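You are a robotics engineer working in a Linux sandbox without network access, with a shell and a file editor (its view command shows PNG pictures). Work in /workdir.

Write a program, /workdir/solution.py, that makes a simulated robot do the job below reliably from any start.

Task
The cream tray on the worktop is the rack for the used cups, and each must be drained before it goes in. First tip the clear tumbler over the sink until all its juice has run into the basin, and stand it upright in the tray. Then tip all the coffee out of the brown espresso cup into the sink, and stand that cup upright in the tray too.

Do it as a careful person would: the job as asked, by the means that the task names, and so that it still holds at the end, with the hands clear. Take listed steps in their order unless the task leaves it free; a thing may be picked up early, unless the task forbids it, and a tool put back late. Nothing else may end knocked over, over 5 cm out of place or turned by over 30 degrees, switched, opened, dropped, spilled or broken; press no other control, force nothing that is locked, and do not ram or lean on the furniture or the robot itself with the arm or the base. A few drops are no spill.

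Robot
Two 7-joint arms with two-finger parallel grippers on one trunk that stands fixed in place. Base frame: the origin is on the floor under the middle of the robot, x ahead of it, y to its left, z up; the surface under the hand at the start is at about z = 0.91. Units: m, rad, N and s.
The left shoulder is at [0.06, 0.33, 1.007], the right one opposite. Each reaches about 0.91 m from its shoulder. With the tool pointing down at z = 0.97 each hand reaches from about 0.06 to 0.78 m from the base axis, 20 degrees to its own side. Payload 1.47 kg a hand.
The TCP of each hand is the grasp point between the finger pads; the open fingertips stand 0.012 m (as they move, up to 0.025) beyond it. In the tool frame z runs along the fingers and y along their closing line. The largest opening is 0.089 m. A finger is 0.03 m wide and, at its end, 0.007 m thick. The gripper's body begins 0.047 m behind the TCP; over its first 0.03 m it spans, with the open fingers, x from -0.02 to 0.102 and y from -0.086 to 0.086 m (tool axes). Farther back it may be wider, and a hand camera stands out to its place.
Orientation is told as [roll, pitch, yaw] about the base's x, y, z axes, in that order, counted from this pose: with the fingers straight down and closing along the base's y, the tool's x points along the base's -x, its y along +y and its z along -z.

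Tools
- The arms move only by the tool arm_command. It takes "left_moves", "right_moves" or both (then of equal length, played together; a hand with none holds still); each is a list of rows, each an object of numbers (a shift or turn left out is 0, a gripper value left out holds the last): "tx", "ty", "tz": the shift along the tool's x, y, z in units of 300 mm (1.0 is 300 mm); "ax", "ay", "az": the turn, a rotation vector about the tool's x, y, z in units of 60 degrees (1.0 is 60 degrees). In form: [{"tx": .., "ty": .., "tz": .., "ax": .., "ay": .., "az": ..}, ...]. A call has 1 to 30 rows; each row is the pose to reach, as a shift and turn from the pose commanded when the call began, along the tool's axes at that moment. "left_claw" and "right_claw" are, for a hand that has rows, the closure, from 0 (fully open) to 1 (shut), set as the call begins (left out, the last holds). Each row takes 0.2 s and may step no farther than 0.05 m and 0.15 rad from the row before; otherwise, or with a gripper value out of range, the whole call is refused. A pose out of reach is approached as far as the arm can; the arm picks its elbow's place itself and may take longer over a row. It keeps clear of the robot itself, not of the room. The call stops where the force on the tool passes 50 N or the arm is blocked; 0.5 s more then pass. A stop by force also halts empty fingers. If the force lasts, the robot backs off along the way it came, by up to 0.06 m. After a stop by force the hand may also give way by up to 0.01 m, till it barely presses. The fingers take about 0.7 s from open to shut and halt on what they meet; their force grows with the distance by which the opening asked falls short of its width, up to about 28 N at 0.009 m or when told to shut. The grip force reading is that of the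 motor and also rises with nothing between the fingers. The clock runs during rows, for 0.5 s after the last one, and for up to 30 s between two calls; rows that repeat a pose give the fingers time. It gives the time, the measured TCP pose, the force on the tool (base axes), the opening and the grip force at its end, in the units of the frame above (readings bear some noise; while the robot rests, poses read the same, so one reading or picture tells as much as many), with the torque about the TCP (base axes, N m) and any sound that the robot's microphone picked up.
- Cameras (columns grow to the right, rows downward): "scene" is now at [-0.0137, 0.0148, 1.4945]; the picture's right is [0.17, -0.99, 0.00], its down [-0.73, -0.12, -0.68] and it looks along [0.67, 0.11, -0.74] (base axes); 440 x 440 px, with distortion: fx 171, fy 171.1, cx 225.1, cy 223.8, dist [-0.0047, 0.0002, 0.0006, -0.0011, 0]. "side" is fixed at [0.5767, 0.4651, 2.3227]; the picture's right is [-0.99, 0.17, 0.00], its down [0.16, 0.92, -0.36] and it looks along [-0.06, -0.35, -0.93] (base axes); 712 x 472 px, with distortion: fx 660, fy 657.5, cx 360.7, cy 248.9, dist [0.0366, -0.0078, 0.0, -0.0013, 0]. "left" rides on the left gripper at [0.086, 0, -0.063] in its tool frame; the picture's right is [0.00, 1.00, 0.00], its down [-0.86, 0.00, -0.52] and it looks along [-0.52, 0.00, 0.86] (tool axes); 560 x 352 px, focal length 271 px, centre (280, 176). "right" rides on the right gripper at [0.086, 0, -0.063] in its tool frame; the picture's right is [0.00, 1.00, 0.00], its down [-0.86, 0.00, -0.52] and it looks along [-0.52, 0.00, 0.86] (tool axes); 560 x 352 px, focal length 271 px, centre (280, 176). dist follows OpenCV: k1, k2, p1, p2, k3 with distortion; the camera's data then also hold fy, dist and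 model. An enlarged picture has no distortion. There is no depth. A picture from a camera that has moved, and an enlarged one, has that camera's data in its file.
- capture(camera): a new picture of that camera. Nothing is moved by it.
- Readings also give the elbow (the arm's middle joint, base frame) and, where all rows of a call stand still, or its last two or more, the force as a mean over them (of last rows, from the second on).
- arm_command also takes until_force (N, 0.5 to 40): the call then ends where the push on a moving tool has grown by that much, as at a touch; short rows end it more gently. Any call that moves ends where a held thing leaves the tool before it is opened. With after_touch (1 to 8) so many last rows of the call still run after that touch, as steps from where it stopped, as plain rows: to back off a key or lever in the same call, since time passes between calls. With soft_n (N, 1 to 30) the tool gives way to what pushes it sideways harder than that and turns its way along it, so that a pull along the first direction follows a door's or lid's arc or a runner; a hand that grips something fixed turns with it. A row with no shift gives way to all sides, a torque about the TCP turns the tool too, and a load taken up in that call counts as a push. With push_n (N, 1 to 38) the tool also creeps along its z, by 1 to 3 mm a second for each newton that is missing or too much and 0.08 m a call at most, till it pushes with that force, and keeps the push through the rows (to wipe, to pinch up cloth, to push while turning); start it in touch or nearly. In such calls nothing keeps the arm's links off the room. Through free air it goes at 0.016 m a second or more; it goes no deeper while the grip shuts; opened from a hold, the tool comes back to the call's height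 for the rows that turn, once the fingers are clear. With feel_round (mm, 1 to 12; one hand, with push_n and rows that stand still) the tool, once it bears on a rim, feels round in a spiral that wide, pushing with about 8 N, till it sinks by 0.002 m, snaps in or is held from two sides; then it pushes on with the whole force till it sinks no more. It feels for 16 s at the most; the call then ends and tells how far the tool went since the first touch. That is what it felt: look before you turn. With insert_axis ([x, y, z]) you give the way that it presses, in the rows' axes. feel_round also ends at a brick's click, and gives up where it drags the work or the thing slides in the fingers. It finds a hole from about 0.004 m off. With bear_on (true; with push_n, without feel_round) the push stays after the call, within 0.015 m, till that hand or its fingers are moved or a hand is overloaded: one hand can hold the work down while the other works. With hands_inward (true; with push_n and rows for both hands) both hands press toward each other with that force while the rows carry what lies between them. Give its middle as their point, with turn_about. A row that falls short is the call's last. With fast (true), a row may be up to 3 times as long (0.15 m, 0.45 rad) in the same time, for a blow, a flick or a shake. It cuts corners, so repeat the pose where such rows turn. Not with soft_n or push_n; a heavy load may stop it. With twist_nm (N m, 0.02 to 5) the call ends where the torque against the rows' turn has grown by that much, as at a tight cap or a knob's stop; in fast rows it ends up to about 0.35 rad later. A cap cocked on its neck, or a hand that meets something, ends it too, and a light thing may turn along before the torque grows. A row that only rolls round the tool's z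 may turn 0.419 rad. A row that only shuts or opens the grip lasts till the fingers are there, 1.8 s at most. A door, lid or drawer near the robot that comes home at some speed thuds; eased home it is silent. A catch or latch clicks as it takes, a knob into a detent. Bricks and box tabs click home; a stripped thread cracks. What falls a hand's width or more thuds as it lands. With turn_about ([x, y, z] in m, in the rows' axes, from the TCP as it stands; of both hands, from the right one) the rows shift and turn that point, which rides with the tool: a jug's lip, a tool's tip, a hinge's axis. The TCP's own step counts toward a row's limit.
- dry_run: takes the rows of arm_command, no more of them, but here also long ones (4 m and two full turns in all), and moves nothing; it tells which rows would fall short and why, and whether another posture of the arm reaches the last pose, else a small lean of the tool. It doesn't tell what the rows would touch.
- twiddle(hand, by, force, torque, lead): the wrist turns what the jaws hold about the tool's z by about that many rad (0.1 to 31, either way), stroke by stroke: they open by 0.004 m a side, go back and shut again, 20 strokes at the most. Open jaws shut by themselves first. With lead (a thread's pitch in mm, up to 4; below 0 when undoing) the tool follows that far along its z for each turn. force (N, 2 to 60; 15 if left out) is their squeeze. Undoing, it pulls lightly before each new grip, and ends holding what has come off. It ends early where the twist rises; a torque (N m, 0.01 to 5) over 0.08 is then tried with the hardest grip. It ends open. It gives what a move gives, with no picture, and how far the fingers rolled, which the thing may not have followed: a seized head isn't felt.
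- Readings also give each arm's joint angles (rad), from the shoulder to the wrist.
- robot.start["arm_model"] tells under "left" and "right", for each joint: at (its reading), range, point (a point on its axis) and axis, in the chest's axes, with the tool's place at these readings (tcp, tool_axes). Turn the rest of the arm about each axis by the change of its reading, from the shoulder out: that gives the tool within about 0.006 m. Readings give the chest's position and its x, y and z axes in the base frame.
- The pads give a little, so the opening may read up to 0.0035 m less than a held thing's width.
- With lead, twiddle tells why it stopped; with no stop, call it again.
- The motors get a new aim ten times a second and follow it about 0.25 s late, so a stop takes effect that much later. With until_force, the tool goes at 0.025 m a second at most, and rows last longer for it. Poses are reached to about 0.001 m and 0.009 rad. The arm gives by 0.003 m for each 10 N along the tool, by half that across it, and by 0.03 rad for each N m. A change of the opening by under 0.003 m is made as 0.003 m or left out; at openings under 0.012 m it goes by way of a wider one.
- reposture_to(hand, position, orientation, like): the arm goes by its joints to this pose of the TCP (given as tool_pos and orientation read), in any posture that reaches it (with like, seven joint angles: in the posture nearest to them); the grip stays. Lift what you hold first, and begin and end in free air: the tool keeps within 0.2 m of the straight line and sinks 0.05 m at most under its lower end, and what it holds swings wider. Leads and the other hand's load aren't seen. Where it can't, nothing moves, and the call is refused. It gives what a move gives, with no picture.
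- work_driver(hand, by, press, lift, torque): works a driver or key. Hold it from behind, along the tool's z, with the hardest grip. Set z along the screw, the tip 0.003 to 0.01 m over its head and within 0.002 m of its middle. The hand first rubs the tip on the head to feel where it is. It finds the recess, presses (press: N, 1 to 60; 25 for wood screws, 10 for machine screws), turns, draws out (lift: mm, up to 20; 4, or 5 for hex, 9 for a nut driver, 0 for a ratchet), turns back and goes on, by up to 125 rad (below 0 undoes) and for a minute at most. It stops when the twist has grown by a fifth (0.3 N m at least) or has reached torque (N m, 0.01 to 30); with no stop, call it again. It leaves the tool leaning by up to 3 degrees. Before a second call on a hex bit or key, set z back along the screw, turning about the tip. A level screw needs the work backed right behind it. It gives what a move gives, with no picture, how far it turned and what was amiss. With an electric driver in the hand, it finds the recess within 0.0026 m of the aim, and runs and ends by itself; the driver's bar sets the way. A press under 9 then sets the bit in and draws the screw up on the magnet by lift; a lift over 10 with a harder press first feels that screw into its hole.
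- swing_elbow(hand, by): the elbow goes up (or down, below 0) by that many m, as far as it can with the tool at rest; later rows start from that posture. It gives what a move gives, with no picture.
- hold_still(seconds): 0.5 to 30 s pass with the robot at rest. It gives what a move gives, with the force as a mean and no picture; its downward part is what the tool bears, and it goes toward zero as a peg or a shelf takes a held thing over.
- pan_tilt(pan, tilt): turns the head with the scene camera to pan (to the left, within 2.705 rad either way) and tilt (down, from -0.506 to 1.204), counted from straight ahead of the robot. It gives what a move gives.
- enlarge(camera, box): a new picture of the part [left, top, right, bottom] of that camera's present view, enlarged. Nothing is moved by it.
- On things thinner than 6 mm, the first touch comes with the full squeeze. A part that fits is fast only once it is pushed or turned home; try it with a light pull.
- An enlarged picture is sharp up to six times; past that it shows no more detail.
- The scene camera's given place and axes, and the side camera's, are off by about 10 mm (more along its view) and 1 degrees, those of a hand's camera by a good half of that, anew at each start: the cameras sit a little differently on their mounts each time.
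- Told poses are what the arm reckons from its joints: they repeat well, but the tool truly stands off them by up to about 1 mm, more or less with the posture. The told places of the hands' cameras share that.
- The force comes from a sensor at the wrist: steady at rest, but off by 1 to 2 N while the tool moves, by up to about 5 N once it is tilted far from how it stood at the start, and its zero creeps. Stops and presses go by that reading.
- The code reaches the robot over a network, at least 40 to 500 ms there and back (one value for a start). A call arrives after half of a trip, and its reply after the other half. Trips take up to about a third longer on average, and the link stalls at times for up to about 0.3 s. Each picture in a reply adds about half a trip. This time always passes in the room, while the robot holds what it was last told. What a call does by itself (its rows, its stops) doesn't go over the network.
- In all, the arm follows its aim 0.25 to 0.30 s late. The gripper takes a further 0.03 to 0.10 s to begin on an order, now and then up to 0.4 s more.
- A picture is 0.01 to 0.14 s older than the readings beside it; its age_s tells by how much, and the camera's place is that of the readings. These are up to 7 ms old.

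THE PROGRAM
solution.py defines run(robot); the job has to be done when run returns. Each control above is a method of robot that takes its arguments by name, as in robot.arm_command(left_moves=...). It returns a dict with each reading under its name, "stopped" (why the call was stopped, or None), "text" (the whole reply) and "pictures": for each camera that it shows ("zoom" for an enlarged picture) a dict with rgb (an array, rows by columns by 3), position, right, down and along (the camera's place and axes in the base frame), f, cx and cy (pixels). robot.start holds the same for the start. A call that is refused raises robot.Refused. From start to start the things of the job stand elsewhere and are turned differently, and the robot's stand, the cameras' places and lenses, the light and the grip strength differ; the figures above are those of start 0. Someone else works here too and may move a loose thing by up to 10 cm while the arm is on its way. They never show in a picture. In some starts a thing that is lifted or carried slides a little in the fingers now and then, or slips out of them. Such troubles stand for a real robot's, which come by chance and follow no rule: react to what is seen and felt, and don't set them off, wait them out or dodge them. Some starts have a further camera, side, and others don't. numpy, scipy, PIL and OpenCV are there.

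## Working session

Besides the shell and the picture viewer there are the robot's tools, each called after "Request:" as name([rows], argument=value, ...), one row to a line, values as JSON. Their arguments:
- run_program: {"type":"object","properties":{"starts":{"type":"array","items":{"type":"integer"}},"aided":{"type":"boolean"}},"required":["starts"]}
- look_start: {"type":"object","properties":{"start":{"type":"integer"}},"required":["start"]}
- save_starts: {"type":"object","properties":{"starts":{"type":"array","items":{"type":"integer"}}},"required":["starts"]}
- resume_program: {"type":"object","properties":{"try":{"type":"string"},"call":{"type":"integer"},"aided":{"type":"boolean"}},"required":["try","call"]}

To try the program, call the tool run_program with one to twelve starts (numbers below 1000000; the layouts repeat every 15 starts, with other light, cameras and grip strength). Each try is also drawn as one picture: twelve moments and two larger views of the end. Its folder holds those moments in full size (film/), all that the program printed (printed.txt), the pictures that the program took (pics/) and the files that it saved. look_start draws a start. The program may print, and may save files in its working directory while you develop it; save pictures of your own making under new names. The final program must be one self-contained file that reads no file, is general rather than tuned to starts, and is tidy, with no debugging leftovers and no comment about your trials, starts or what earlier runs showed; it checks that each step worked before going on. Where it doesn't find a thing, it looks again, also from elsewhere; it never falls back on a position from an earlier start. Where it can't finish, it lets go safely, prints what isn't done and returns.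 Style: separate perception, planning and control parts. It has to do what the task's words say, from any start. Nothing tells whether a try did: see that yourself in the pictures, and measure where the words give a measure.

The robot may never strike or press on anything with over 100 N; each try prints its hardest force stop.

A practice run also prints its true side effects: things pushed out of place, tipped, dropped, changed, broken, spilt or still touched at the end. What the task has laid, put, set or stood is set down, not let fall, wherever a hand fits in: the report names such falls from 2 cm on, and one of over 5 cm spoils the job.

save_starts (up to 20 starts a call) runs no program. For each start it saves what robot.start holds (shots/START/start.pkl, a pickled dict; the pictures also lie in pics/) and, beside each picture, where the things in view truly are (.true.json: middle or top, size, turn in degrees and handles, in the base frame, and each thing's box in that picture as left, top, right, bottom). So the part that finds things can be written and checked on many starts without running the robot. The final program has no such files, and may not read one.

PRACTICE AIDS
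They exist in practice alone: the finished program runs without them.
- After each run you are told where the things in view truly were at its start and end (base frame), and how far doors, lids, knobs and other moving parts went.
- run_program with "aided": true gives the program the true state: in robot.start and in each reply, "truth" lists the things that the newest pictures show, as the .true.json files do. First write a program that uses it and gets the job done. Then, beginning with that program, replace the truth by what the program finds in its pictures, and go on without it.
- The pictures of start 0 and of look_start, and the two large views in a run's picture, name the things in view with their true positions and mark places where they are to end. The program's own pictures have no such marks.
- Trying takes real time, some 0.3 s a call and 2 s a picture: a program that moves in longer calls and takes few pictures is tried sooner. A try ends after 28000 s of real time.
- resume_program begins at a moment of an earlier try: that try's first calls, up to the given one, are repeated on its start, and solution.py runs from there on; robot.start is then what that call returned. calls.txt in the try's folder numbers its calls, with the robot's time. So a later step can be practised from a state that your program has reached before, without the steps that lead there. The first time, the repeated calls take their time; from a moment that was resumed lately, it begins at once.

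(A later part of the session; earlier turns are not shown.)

Request:
run_program(starts=[48,50,51,52,53,54,55,56,57,58,59,62], aided=true)

```text
start 48: the program ran to its end; ended at 201 s after 102 calls; force stops 0; side effects: none; picture: runs/020_start48/film.png
truly, at the start (base frame, m): tumbler middle [0.381, -0.2, 0.956], turned -102.0 degrees; sink bowl middle [0.633, 0.35, 0.752], turned -90.0 degrees; bread tray middle [0.624, -0.104, 0.93], turned 37.0 degrees; espresso cup middle [0.386, -0.024, 0.939], turned -111.0 degrees; espresso cup middle [0.345, -0.361, 0.939], turned 90.0 degrees; kettle lid middle [0.671, -0.485, 1.125], turned to -0.0 degrees (shut 0.0, open 82.0)
truly, at the end (base frame, m): tumbler middle [0.673, -0.066, 0.96], turned -83.0 degrees; sink bowl middle [0.633, 0.35, 0.752], turned -90.0 degrees; bread tray middle [0.624, -0.104, 0.93], turned 37.0 degrees; espresso cup middle [0.573, -0.15, 0.943], turned -115.0 degrees; kettle lid middle [0.671, -0.485, 1.125], turned to -0.0 degrees (shut 0.0, open 82.0); espresso cup middle [0.345, -0.361, 0.939], turned 90.0 degrees; kettle middle [0.67, -0.513, 1.024], turned -90.0 degrees; kettle switch middle [0.574, -0.537, 0.948], turned to 0.0 degrees (shut 0.0, open 14.0); kettle base middle [0.67, -0.482, 0.921], turned -90.0 degrees; soap dispenser pump middle [0.84, 0.01, 1.068], slid to -0.0 (shut 0.0, open 0.013)
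truly, parts that move: kettle lid turns from 0 (shut) to 82 (open) degrees: -0 at the start, -0 to -0 on the way, -0 at the end; kettle switch turns from 0 (shut) to 14 (open) degrees: 0 at the start, 0 to 0 on the way, 0 at the end; soap dispenser pump slides from 0 (shut) to 13 (open) mm: -0 at the start, -0 to -0 on the way, -0 at the end; top drawer slides from 0 (shut) to 475 (open) mm: 0 at the start, 0 to 0 on the way, 0 at the end; second drawer slides from 0 (shut) to 475 (open) mm: 0 at the start, 0 to 0 on the way, 0 at the end; tap lever turns from 0 (shut) to 40 (open) degrees: -0 at the start, -0 to -0 on the way, -0 at the end; tap spout turns from 0 (shut) to 60 (open) degrees: 0 at the start, 0 to 0 on the way, 0 at the end

start 50: the program ran to its end; ended at 186 s after 109 calls; force stops 0; side effects: none; picture: runs/020_start50/film.png
truly, at the start (base frame, m): tumbler middle [0.511, -0.482, 0.956], turned 92.0 degrees; sink bowl middle [0.633, 0.3, 0.752], turned -90.0 degrees; bread tray middle [0.754, -0.251, 0.93], turned -9.0 degrees; espresso cup middle [0.534, -0.013, 0.939], turned 66.0 degrees; espresso cup middle [0.42, -0.454, 0.939], turned 90.0 degrees
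truly, at the end (base frame, m): tumbler middle [0.807, -0.258, 0.96], turned 97.0 degrees; sink bowl middle [0.633, 0.3, 0.752], turned -90.0 degrees; bread tray middle [0.754, -0.251, 0.93], turned -9.0 degrees; espresso cup middle [0.684, -0.233, 0.943], turned 24.0 degrees; kettle lid middle [0.671, -0.535, 1.125], turned to -0.0 degrees (shut 0.0, open 82.0); espresso cup middle [0.42, -0.454, 0.939], turned 90.0 degrees; soap dispenser pump middle [0.84, -0.04, 1.068], slid to -0.0 (shut 0.0, open 0.013); kettle middle [0.67, -0.563, 1.024], turned -90.0 degrees
truly, parts that move: kettle lid turns from 0 (shut) to 82 (open) degrees: -0 at the start, -0 to -0 on the way, -0 at the end; soap dispenser pump slides from 0 (shut) to 13 (open) mm: -0 at the start, -0 to -0 on the way, -0 at the end; kettle switch turns from 0 (shut) to 14 (open) degrees: 0 at the start, 0 to 0 on the way, 0 at the end; top drawer slides from 0 (shut) to 475 (open) mm: 0 at the start, 0 to 0 on the way, 0 at the end; second drawer slides from 0 (shut) to 475 (open) mm: 0 at the start, 0 to 0 on the way, 0 at the end; tap lever turns from 0 (shut) to 40 (open) degrees: -0 at the start, -0 to -0 on the way, -0 at the end; tap spout turns from 0 (shut) to 60 (open) degrees: 0 at the start, 0 to 0 on the way, 0 at the end

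start 51: the program ran to its end; ended at 169 s after 102 calls; force stops 0; side effects: none; picture: runs/020_start51/film.png
truly, at the start (base frame, m): tumbler middle [0.422, -0.334, 0.956], turned -28.0 degrees; sink bowl middle [0.634, 0.3, 0.752], turned -90.0 degrees; bread tray middle [0.667, -0.225, 0.93], turned -13.0 degrees; espresso cup middle [0.467, -0.029, 0.939], turned -72.0 degrees; espresso cup middle [0.42, -0.464, 0.939], turned 90.0 degrees
truly, at the end (base frame, m): tumbler middle [0.726, -0.239, 0.96], turned -18.0 degrees; sink bowl middle [0.634, 0.3, 0.752], turned -90.0 degrees; bread tray middle [0.667, -0.225, 0.93], turned -13.0 degrees; espresso cup middle [0.603, -0.216, 0.943], turned -164.0 degrees; kettle lid middle [0.671, -0.535, 1.125], turned to -0.0 degrees (shut 0.0, open 82.0); espresso cup middle [0.42, -0.464, 0.939], turned 90.0 degrees; soap dispenser pump middle [0.84, -0.04, 1.068], slid to -0.0 (shut 0.0, open 0.013); kettle middle [0.67, -0.563, 1.024], turned -90.0 degrees
truly, parts that move: kettle lid turns from 0 (shut) to 82 (open) degrees: -0 at the start, -0 to -0 on the way, -0 at the end; soap dispenser pump slides from 0 (shut) to 13 (open) mm: -0 at the start, -0 to -0 on the way, -0 at the end; top drawer slides from 0 (shut) to 475 (open) mm: 0 at the start, 0 to 0 on the way, 0 at the end; kettle switch turns from 0 (shut) to 14 (open) degrees: 0 at the start, 0 to 0 on the way, 0 at the end; second drawer slides from 0 (shut) to 475 (open) mm: 0 at the start, 0 to 0 on the way, 0 at the end; tap lever turns from 0 (shut) to 40 (open) degrees: -0 at the start, -0 to -0 on the way, -0 at the end; tap spout turns from 0 (shut) to 60 (open) degrees: 0 at the start, 0 to 0 on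 the way, 0 at the end

start 52: the program ran to its end; ended at 151 s after 98 calls; force stops 0; side effects: none; picture: runs/020_start52/film.png
truly, at the start (base frame, m): tumbler middle [0.452, -0.213, 0.956], turned 128.0 degrees; sink bowl middle [0.634, 0.3, 0.752], turned -90.0 degrees; bread tray middle [0.641, -0.093, 0.932], turned -92.0 degrees; espresso cup middle [0.367, -0.066, 0.939], turned -85.0 degrees; espresso cup middle [0.42, -0.36, 0.939], turned 90.0 degrees
truly, at the end (base frame, m): tumbler middle [0.645, -0.032, 0.962], turned 149.0 degrees; sink bowl middle [0.634, 0.3, 0.752], turned -90.0 degrees; bread tray middle [0.641, -0.093, 0.932], turned -92.0 degrees; espresso cup middle [0.632, -0.161, 0.944], turned -124.0 degrees; espresso cup middle [0.42, -0.36, 0.939], turned 90.0 degrees; soap dispenser pump middle [0.84, -0.04, 1.068], slid to -0.0 (shut 0.0, open 0.013); kettle middle [0.67, -0.563, 1.024], turned -90.0 degrees
truly, parts that move: kettle lid turns from 0 (shut) to 82 (open) degrees: -0 at the start, -0 to -0 on the way, -0 at the end; soap dispenser pump slides from 0 (shut) to 13 (open) mm: -0 at the start, -0 to -0 on the way, -0 at the end; top drawer slides from 0 (shut) to 475 (open) mm: 0 at the start, 0 to 0 on the way, 0 at the end; kettle switch turns from 0 (shut) to 14 (open) degrees: 0 at the start, 0 to 0 on the way, 0 at the end; second drawer slides from 0 (shut) to 475 (open) mm: 0 at the start, 0 to 0 on the way, 0 at the end; tap lever turns from 0 (shut) to 40 (open) degrees: -0 at the start, -0 to -0 on the way, -0 at the end; tap spout turns from 0 (shut) to 60 (open) degrees: 0 at the start, 0 to 0 on the way, 0 at the end

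start 53: the program ran to its end; ended at 153 s after 100 calls; force stops 0; side effects: none; picture: runs/020_start53/film.png
truly, at the start (base frame, m): tumbler middle [0.413, -0.205, 0.956], turned 99.0 degrees; sink bowl middle [0.683, 0.3, 0.752], turned -90.0 degrees; bread tray middle [0.743, -0.218, 0.93], turned 1.0 degrees; espresso cup middle [0.467, -0.1, 0.939], turned 99.0 degrees; espresso cup middle [0.47, -0.353, 0.939], turned 90.0 degrees
truly, at the end (base frame, m): tumbler middle [0.803, -0.215, 0.96], turned 84.0 degrees; sink bowl middle [0.683, 0.3, 0.752], turned -90.0 degrees; bread tray middle [0.743, -0.218, 0.93], turned 1.0 degrees; espresso cup middle [0.691, -0.213, 0.943], turned 30.0 degrees; espresso cup middle [0.47, -0.353, 0.939], turned 90.0 degrees; kettle lid middle [0.721, -0.535, 1.125], turned to -0.0 degrees (shut 0.0, open 82.0)
truly, parts that move: kettle lid turns from 0 (shut) to 82 (open) degrees: -0 at the start, -0 to -0 on the way, -0 at the end; top drawer slides from 0 (shut) to 475 (open) mm: 0 at the start, 0 to 0 on the way, 0 at the end; kettle switch turns from 0 (shut) to 14 (open) degrees: 0 at the start, 0 to 0 on the way, 0 at the end; second drawer slides from 0 (shut) to 475 (open) mm: 0 at the start, 0 to 0 on the way, 0 at the end; soap dispenser pump slides from 0 (shut) to 13 (open) mm: -0 at the start, -0 to -0 on the way, -0 at the end; tap lever turns from 0 (shut) to 40 (open) degrees: -0 at the start, -0 to -0 on the way, -0 at the end; tap spout turns from 0 (shut) to 60 (open) degrees: 0 at the start, 0 to 0 on the way, 0 at the end

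start 54: the program ran to its end; ended at 179 s after 99 calls; force stops 0; side effects: none; picture: runs/020_start54/film.png
truly, at the start (base frame, m): tumbler middle [0.505, -0.138, 0.956], turned 53.0 degrees; sink bowl middle [0.633, 0.35, 0.752], turned -90.0 degrees; bread tray middle [0.696, -0.15, 0.93], turned 90.0 degrees; espresso cup middle [0.531, -0.025, 0.939], turned 24.0 degrees; espresso cup middle [0.486, -0.361, 0.939], turned 90.0 degrees; kettle lid middle [0.671, -0.485, 1.125], turned to -0.0 degrees (shut 0.0, open 82.0)
truly, at the end (base frame, m): tumbler middle [0.697, -0.089, 0.96], turned 65.0 degrees; sink bowl middle [0.633, 0.35, 0.752], turned -90.0 degrees; bread tray middle [0.696, -0.15, 0.93], turned 90.0 degrees; espresso cup middle [0.703, -0.21, 0.943], turned 15.0 degrees; espresso cup middle [0.486, -0.361, 0.939], turned 90.0 degrees; kettle lid middle [0.671, -0.485, 1.125], turned to -0.0 degrees (shut 0.0, open 82.0); kettle middle [0.67, -0.513, 1.024], turned -90.0 degrees; kettle switch middle [0.574, -0.537, 0.948], turned to 0.0 degrees (shut 0.0, open 14.0); kettle base middle [0.67, -0.482, 0.921], turned -90.0 degrees; soap dispenser pump middle [0.84, 0.01, 1.068], slid to -0.0 (shut 0.0, open 0.013)
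truly, parts that move: kettle lid turns from 0 (shut) to 82 (open) degrees: -0 at the start, -0 to -0 on the way, -0 at the end; kettle switch turns from 0 (shut) to 14 (open) degrees: 0 at the start, 0 to 0 on the way, 0 at the end; soap dispenser pump slides from 0 (shut) to 13 (open) mm: -0 at the start, -0 to -0 on the way, -0 at the end; top drawer slides from 0 (shut) to 475 (open) mm: 0 at the start, 0 to 0 on the way, 0 at the end; second drawer slides from 0 (shut) to 475 (open) mm: 0 at the start, 0 to 0 on the way, 0 at the end; tap lever turns from 0 (shut) to 40 (open) degrees: -0 at the start, -0 to -0 on the way, -0 at the end; tap spout turns from 0 (shut) to 60 (open) degrees: 0 at the start, 0 to 0 on the way, 0 at the end

start 55: the program ran to its end; ended at 166 s after 102 calls; force stops 0; side effects: none; picture: runs/020_start55/film.png
truly, at the start (base frame, m): tumbler middle [0.359, -0.087, 0.956], turned -172.0 degrees; sink bowl middle [0.633, 0.25, 0.752], turned -90.0 degrees; bread tray middle [0.754, -0.31, 0.93], turned 177.0 degrees; espresso cup middle [0.471, -0.181, 0.939], turned 40.0 degrees; espresso cup middle [0.463, -0.461, 0.939], turned 90.0 degrees
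truly, at the end (base frame, m): tumbler middle [0.816, -0.311, 0.96], turned 161.0 degrees; sink bowl middle [0.633, 0.25, 0.752], turned -90.0 degrees; bread tray middle [0.754, -0.31, 0.93], turned 177.0 degrees; espresso cup middle [0.685, -0.302, 0.943], turned 28.0 degrees; espresso cup middle [0.463, -0.461, 0.939], turned 90.0 degrees; soap dispenser pump middle [0.84, -0.09, 1.068], slid to -0.0 (shut 0.0, open 0.013); kettle lid middle [0.671, -0.585, 1.125], turned to -0.0 degrees (shut 0.0, open 82.0); soap dispenser middle [0.84, -0.1, 0.978], turned -90.0 degrees
truly, parts that move: soap dispenser pump slides from 0 (shut) to 13 (open) mm: -0 at the start, -0 to -0 on the way, -0 at the end; kettle lid turns from 0 (shut) to 82 (open) degrees: -0 at the start, -0 to -0 on the way, -0 at the end; tap lever turns from 0 (shut) to 40 (open) degrees: -0 at the start, -0 to -0 on the way, -0 at the end; tap spout turns from 0 (shut) to 60 (open) degrees: 0 at the start, 0 to 0 on the way, 0 at the end; top drawer slides from 0 (shut) to 475 (open) mm: 0 at the start, 0 to 0 on the way, 0 at the end; kettle switch turns from 0 (shut) to 14 (open) degrees: 0 at the start, 0 to 0 on the way, 0 at the end; second drawer slides from 0 (shut) to 475 (open) mm: 0 at the start, 0 to 0 on the way, 0 at the end

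start 56: the program ran to its end; ended at 203 s after 100 calls; force stops 0; side effects: none; picture: runs/020_start56/film.png
truly, at the start (base frame, m): tumbler middle [0.404, -0.202, 0.956], turned -109.0 degrees; sink bowl middle [0.634, 0.35, 0.752], turned -90.0 degrees; bread tray middle [0.737, -0.194, 0.93], turned 18.0 degrees; espresso cup middle [0.403, -0.055, 0.939], turned -3.0 degrees; espresso cup middle [0.42, -0.429, 0.939], turned 90.0 degrees
truly, at the end (base frame, m): tumbler middle [0.793, -0.176, 0.96], turned -102.0 degrees; sink bowl middle [0.634, 0.35, 0.752], turned -90.0 degrees; bread tray middle [0.737, -0.194, 0.93], turned 18.0 degrees; espresso cup middle [0.689, -0.213, 0.943], turned -7.0 degrees; kettle lid middle [0.671, -0.485, 1.125], turned to -0.0 degrees (shut 0.0, open 82.0); espresso cup middle [0.42, -0.429, 0.939], turned 90.0 degrees; kettle middle [0.67, -0.513, 1.024], turned -90.0 degrees; kettle switch middle [0.573, -0.537, 0.948], turned to 0.0 degrees (shut 0.0, open 14.0); kettle base middle [0.67, -0.482, 0.921], turned -90.0 degrees; soap dispenser pump middle [0.84, 0.01, 1.068], slid to -0.0 (shut 0.0, open 0.013)
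truly, parts that move: kettle lid turns from 0 (shut) to 82 (open) degrees: -0 at the start, -0 to -0 on the way, -0 at the end; kettle switch turns from 0 (shut) to 14 (open) degrees: 0 at the start, 0 to 0 on the way, 0 at the end; soap dispenser pump slides from 0 (shut) to 13 (open) mm: -0 at the start, -0 to -0 on the way, -0 at the end; top drawer slides from 0 (shut) to 475 (open) mm: 0 at the start, 0 to 0 on the way, 0 at the end; second drawer slides from 0 (shut) to 475 (open) mm: 0 at the start, 0 to 0 on the way, 0 at the end; tap lever turns from 0 (shut) to 40 (open) degrees: -0 at the start, -0 to -0 on the way, -0 at the end; tap spout turns from 0 (shut) to 60 (open) degrees: 0 at the start, 0 to 0 on the way, 0 at the end

start 57: the program ran to its end; ended at 198 s after 98 calls; force stops 0; side effects: none; picture: runs/020_start57/film.png
truly, at the start (base frame, m): tumbler middle [0.364, -0.096, 0.956], turned -29.0 degrees; sink bowl middle [0.634, 0.35, 0.752], turned -90.0 degrees; bread tray middle [0.768, -0.263, 0.93], turned -170.0 degrees; espresso cup middle [0.59, 0.027, 0.939], turned -58.0 degrees; espresso cup middle [0.502, -0.361, 0.939], turned 90.0 degrees
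truly, at the end (base frame, m): tumbler middle [0.825, -0.25, 0.96], turned -76.0 degrees; sink bowl middle [0.634, 0.35, 0.752], turned -90.0 degrees; bread tray middle [0.768, -0.263, 0.93], turned -170.0 degrees; espresso cup middle [0.73, -0.276, 0.943], turned -43.0 degrees; espresso cup middle [0.502, -0.361, 0.939], turned 90.0 degrees; kettle lid middle [0.671, -0.485, 1.125], turned to -0.0 degrees (shut 0.0, open 82.0); kettle middle [0.67, -0.513, 1.024], turned -90.0 degrees; kettle switch middle [0.573, -0.537, 0.948], turned to 0.0 degrees (shut 0.0, open 14.0); kettle base middle [0.67, -0.482, 0.921], turned -90.0 degrees; soap dispenser pump middle [0.84, 0.01, 1.068], slid to -0.0 (shut 0.0, open 0.013)
truly, parts that move: kettle lid turns from 0 (shut) to 82 (open) degrees: -0 at the start, -0 to -0 on the way, -0 at the end; kettle switch turns from 0 (shut) to 14 (open) degrees: 0 at the start, 0 to 0 on the way, 0 at the end; soap dispenser pump slides from 0 (shut) to 13 (open) mm: -0 at the start, -0 to -0 on the way, -0 at the end; top drawer slides from 0 (shut) to 475 (open) mm: 0 at the start, 0 to 0 on the way, 0 at the end; tap lever turns from 0 (shut) to 40 (open) degrees: -0 at the start, -0 to -0 on the way, -0 at the end; tap spout turns from 0 (shut) to 60 (open) degrees: 0 at the start, 0 to 0 on the way, 0 at the end; second drawer slides from 0 (shut) to 475 (open) mm: 0 at the start, 0 to 0 on the way, 0 at the end

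start 58: the program ran to its end; ended at 162 s after 108 calls; force stops 0; side effects: none; picture: runs/020_start58/film.png
truly, at the start (base frame, m): tumbler middle [0.448, -0.253, 0.956], turned -161.0 degrees; sink bowl middle [0.683, 0.35, 0.752], turned -90.0 degrees; bread tray middle [0.74, -0.038, 0.932], turned -94.0 degrees; espresso cup middle [0.424, 0.015, 0.939], turned -162.0 degrees; espresso cup middle [0.396, -0.361, 0.939], turned 90.0 degrees
truly, at the end (base frame, m): tumbler middle [0.745, 0.021, 0.962], turned -155.0 degrees; sink bowl middle [0.683, 0.35, 0.752], turned -90.0 degrees; bread tray middle [0.74, -0.038, 0.932], turned -94.0 degrees; espresso cup middle [0.728, -0.104, 0.944], turned -151.0 degrees; espresso cup middle [0.396, -0.361, 0.939], turned 90.0 degrees; kettle lid middle [0.721, -0.485, 1.125], turned to -0.0 degrees (shut 0.0, open 82.0); kettle middle [0.72, -0.513, 1.024], turned -90.0 degrees; kettle switch middle [0.624, -0.537, 0.948], turned to 0.0 degrees (shut 0.0, open 14.0); kettle base middle [0.72, -0.482, 0.921], turned -90.0 degrees
truly, parts that move: kettle lid turns from 0 (shut) to 82 (open) degrees: -0 at the start, -0 to -0 on the way, -0 at the end; kettle switch turns from 0 (shut) to 14 (open) degrees: 0 at the start, 0 to 0 on the way, 0 at the end; top drawer slides from 0 (shut) to 475 (open) mm: 0 at the start, 0 to 0 on the way, 0 at the end; second drawer slides from 0 (shut) to 475 (open) mm: 0 at the start, 0 to 0 on the way, 0 at the end; soap dispenser pump slides from 0 (shut) to 13 (open) mm: -0 at the start, -0 to -0 on the way, -0 at the end; tap spout turns from 0 (shut) to 60 (open) degrees: 0 at the start, 0 to 0 on the way, 0 at the end; tap lever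 turns from 0 (shut) to 40 (open) degrees: -0 at the start, -0 to -0 on the way, -0 at the end

start 59: the program ran to its end; ended at 194 s after 100 calls; force stops 0; side effects: none; picture: runs/020_start59/film.png
truly, at the start (base frame, m): tumbler middle [0.509, -0.159, 0.956], turned 54.0 degrees; sink bowl middle [0.634, 0.3, 0.752], turned -90.0 degrees; bread tray middle [0.767, -0.29, 0.93], turned 166.0 degrees; espresso cup middle [0.441, -0.033, 0.939], turned -140.0 degrees; espresso cup middle [0.475, -0.411, 0.939], turned 90.0 degrees
truly, at the end (base frame, m): tumbler middle [0.825, -0.309, 0.96], turned 30.0 degrees; sink bowl middle [0.634, 0.3, 0.752], turned -90.0 degrees; bread tray middle [0.767, -0.29, 0.93], turned 166.0 degrees; espresso cup middle [0.699, -0.279, 0.943], turned -179.0 degrees; espresso cup middle [0.475, -0.411, 0.939], turned 90.0 degrees; kettle lid middle [0.671, -0.535, 1.125], turned to -0.0 degrees (shut 0.0, open 82.0); soap dispenser pump middle [0.84, -0.04, 1.068], slid to -0.0 (shut 0.0, open 0.013); kettle middle [0.67, -0.563, 1.024], turned -90.0 degrees
truly, parts that move: kettle lid turns from 0 (shut) to 82 (open) degrees: -0 at the start, -0 to -0 on the way, -0 at the end; soap dispenser pump slides from 0 (shut) to 13 (open) mm: -0 at the start, -0 to -0 on the way, -0 at the end; top drawer slides from 0 (shut) to 475 (open) mm: 0 at the start, 0 to 0 on the way, 0 at the end; kettle switch turns from 0 (shut) to 14 (open) degrees: 0 at the start, 0 to 0 on the way, 0 at the end; second drawer slides from 0 (shut) to 475 (open) mm: 0 at the start, 0 to 0 on the way, 0 at the end; tap lever turns from 0 (shut) to 40 (open) degrees: -0 at the start, -0 to -0 on the way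, -0 at the end; tap spout turns from 0 (shut) to 60 (open) degrees: 0 at the start, 0 to 0 on the way, 0 at the end

start 62: the program ran to its end; ended at 175 s after 97 calls; force stops 0; side effects: none; picture: runs/020_start62/film.png
truly, at the start (base frame, m): tumbler middle [0.403, -0.235, 0.956], turned 114.0 degrees; sink bowl middle [0.633, 0.3, 0.752], turned -90.0 degrees; bread tray middle [0.625, -0.103, 0.932], turned -108.0 degrees; espresso cup middle [0.378, -0.063, 0.939], turned -131.0 degrees; espresso cup middle [0.357, -0.411, 0.939], turned 90.0 degrees
truly, at the end (base frame, m): tumbler middle [0.645, -0.047, 0.962], turned 139.0 degrees; sink bowl middle [0.633, 0.3, 0.752], turned -90.0 degrees; bread tray middle [0.625, -0.103, 0.932], turned -108.0 degrees; espresso cup middle [0.601, -0.168, 0.944], turned -137.0 degrees; espresso cup middle [0.357, -0.411, 0.939], turned 90.0 degrees; kettle lid middle [0.671, -0.535, 1.125], turned to -0.0 degrees (shut 0.0, open 82.0); soap dispenser pump middle [0.84, -0.04, 1.068], slid to -0.0 (shut 0.0, open 0.013); kettle middle [0.67, -0.563, 1.024], turned -90.0 degrees
truly, parts that move: kettle lid turns from 0 (shut) to 82 (open) degrees: -0 at the start, -0 to -0 on the way, -0 at the end; soap dispenser pump slides from 0 (shut) to 13 (open) mm: -0 at the start, -0 to -0 on the way, -0 at the end; top drawer slides from 0 (shut) to 475 (open) mm: 0 at the start, 0 to 0 on the way, 0 at the end; kettle switch turns from 0 (shut) to 14 (open) degrees: 0 at the start, 0 to 0 on the way, 0 at the end; second drawer slides from 0 (shut) to 475 (open) mm: 0 at the start, 0 to 0 on the way, 0 at the end; tap lever turns from 0 (shut) to 40 (open) degrees: -0 at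 the start, -0 to -0 on the way, -0 at the end; tap spout turns from 0 (shut) to 60 (open) degrees: 0 at the start, 0 to 0 on the way, 0 at the end
```

```bash
cd /workdir; cat build.sh; wc -l src/*; cat src/00_head.py
```

```text
#!/bin/sh
# ./build.sh [extra files]: concatenates the parts into solution.py
cd /workdir && cat src/00_head.py src/10_see.py src/20_plan.py src/30_control.py "$@" > solution.py && python -c "import ast;ast.parse(open('solution.py').read())"
  261 src/00_head.py
  460 src/10_see.py
  459 src/20_plan.py
  367 src/30_control.py
 1547 total
"""Drain a tumbler and an espresso cup into the sink and stand both in the tray.

The right arm does the job; the left one only stands aside. Each vessel is taken by its
sides with the hand leaning and its camera on top, so that the camera looks into the vessel.

Parts: shared geometry, perception (pictures -> things), planning (things -> hand paths)
and control (paths -> robot calls, with a check after every step).
Units are metres and radians, in the robot's base frame unless a name says otherwise.
"""
from contextlib import suppress
from copy import copy
from dataclasses import dataclass, field, replace
from heapq import heapify, heappop, heappush
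from itertools import islice, product, takewhile, tee
from typing import NamedTuple

import cv2
import numpy as np
from scipy import ndimage
from scipy.optimize import least_squares
from scipy.sparse import coo_matrix
from scipy.sparse.csgraph import dijkstra
from scipy.spatial import cKDTree
from scipy.spatial.transform import Rotation

# ======================================================================================
# Shared geometry
# ======================================================================================

EX, EY, EZ = np.eye(3)
WORKTOP = 0.91
OPEN_GAP = 0.089
TOOL_AT_REST = np.diag([-1.0, 1.0, -1.0])   # the tool's axes at orientation [0, 0, 0]

TRAY_HALF = np.array([0.15, 0.09])
TRAY_HEIGHT = 0.04
TRAY_WALL = 0.006
TRAY_FLOOR = WORKTOP + 0.004
TRAY_TOP = WORKTOP + TRAY_HEIGHT
BASIN_HALF = np.array([0.185, 0.228])
FRONT_EDGE = 0.32                            # from the middle of the basin to the worktop's front
HANDLE_REACH = 0.051                         # from a cup's axis to the tip of its handle
STRAY = 0.1                                  # how far someone may have moved a thing


def deg(angle):
    return np.radians(angle)


def unit(vector):
    return vector / np.linalg.norm(vector)


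def level(angle):
    """The level unit vector with this bearing."""
    return np.array([np.cos(angle), np.sin(angle), 0.0])


def bearing(vector):
    return np.arctan2(vector[1], vector[0])


def wrap(angle):
    return (angle + np.pi) % (2 * np.pi) - np.pi


def at_height(xy, z):
    return np.array([xy[0], xy[1], z])


def turn(rotation_vector):
    return cv2.Rodrigues(np.asarray(rotation_vector, float))[0]


def turn_vector(matrix):
    return Rotation.from_matrix(matrix).as_rotvec()


def circle(centre, axis, radius, angles):
    """Points of a circle about an axis."""
    across = unit(np.cross(axis, EY if abs(axis[1]) < 0.9 else EX))
    spokes = np.outer(np.cos(angles), -across) + np.outer(np.sin(angles), np.cross(across, axis))
    return centre + radius * spokes


def round_angles(count):
    return np.arange(count) * 2 * np.pi / count


def lattice(*axes):
    return np.stack(np.meshgrid(*axes), axis=-1).reshape(-1, len(axes))


def fingertip(gap):
    """How far beyond the TCP the fingers end at this opening."""
    return np.interp(gap, [0.0, 0.06, OPEN_GAP], [0.025, 0.020, 0.012])


class Pose(NamedTuple):
    p: np.ndarray
    R: np.ndarray

    def moved(self, shift):
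        return Pose(self.p + shift, self.R)

    def to_base(self, points):
        return points @ self.R.T + self.p

    def to_tool(self, points):
        return (points - self.p) @ self.R

    def then(self, local):
        """The pose that stands at `local` in this one's frame."""
        return Pose(self.to_base(local.p), self.R @ local.R)

    def inverse(self):
        return Pose(-self.p @ self.R, self.R.T)


def angle_between(one, other):
    return np.linalg.norm(turn_vector(one.R.T @ other.R))


@dataclass(frozen=True)
class Vessel:
    """The shape of a kind of vessel, and where it is best held."""
    name: str
    rim_radius: float
    foot_radius: float
    height: float
    has_handle: bool
    grip_depth: float       # of the TCP under the rim
    lip_angle: float        # of the pouring lip from the closing line: enough for the stream to miss the lower
                            # finger, but little, since the weight twists a tipped vessel between the pads by it

    def wall(self, foot, axis, margin):
        """Points on its wall."""
        return np.vstack([circle(foot + part * self.height * axis, axis,
                                 np.interp(part, [0, 1], [self.foot_radius, self.rim_radius]) + margin, round_angles(16))
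                          for part in (0.0, 0.5, 1.0)])


TUMBLER = Vessel("tumbler", 0.040, 0.034, 0.092, False, 0.026, deg(10))
CUP = Vessel("espresso cup", 0.031, 0.024, 0.058, True, 0.024, deg(22))
WHITE_CUP = replace(CUP, name="white cup")


@dataclass(frozen=True)
class Standing:
    """A vessel that stands upright."""
    vessel: Vessel
    foot: np.ndarray        # the middle of its underside
    handle: float = None    # the bearing of its handle, if that is known

    @property
    def rim(self):
        return self.foot + self.vessel.height * EZ

    def outline(self, margin=0.0):
        return self.vessel.wall(self.foot, EZ, margin)


@dataclass(frozen=True)
class Held:
    """A vessel in the hand, in the tool's frame."""
    vessel: Vessel
    rim: np.ndarray
    axis: np.ndarray
    handle: np.ndarray

    @property
    def foot(self):
        return self.rim - self.vessel.height * self.axis

    @classmethod
    def taken(cls, thing, pose):
        return cls(thing.vessel, pose.to_tool(thing.rim), EZ @ pose.R, level(thing.handle or 0.0) @ pose.R)

    def outline(self, margin=0.0):
        """Points on its wall and handle."""
        drops = (0.01, 0.025, 0.04) if self.vessel.has_handle else ()
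        handle = [self.rim - drop * self.axis + HANDLE_REACH * self.handle for drop in drops]
        return np.vstack([self.vessel.wall(self.foot, self.axis, margin), *handle])


@dataclass(frozen=True)
class Rectangle:
    """A level rectangle: the tray, or the opening of the basin."""
    centre: np.ndarray
    yaw: float
    half: np.ndarray

    def to_base(self, local):
        return local @ turn(self.yaw * EZ)[:2, :2].T + self.centre

    def to_local(self, xy):
        return (xy - self.centre) @ turn(self.yaw * EZ)[:2, :2]

    def margin(self, xy):
        """How far inside its outline points lie."""
        return np.min(self.half - np.abs(self.to_local(xy)), axis=-1)

    def corners(self, beyond=0.0):
        return self.to_base(lattice([-1, 1], [-1, 1]) * (self.half + beyond))


@dataclass(frozen=True)
class Post:
    """An upright cylinder that stands on the worktop."""
    centre: np.ndarray
    radius: float
    height: float

    @property
    def top(self):
        return WORKTOP + self.height

    def distance(self, points):
        aside = np.linalg.norm(points[..., :2] - self.centre, axis=-1) - self.radius
        above = points[..., 2] - self.top
        return np.hypot(np.maximum(aside, 0), np.maximum(above, 0)) + np.minimum(np.maximum(aside, above), 0)


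@dataclass(frozen=True)
class Block:
    """A box that is turned only about the vertical."""
    centre: np.ndarray
    yaw: float
    half: np.ndarray

    @property
    def top(self):
        return self.centre[2] + self.half[2]

    def distance(self, points):
        beyond = np.abs((points - self.centre) @ turn(self.yaw * EZ)) - self.half
        return np.linalg.norm(np.maximum(beyond, 0), axis=-1) + np.minimum(beyond.max(axis=-1), 0)


@dataclass
class Scene:
    """What has been seen so far."""
    basin: Rectangle = None
    tray: Rectangle = None
    vessels: dict = field(default_factory=dict)     # Vessel -> Standing
    clutter: list = field(default_factory=list)     # Posts
    tray_in_doubt: bool = True                      # it has not shown yet, or not where it should have
    false_alarms: int = 0                           # how often it was in doubt, but still in its place
    changes: int = 0                                # how often a thing has turned up in a new place

    def in_tray(self, xy):
        return self.tray is not None and self.tray.margin(xy[:2]) > 0

    def floor(self, xy):
        """The height at which a thing stands there."""
        return TRAY_FLOOR if self.in_tray(xy) else WORKTOP

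    def footing(self, xy):
        """How far places lie from the nearest drop: the basin or the worktop's front edge."""
        return np.minimum(-self.basin.margin(xy), self.basin.to_local(xy)[..., 0] + FRONT_EDGE)
```

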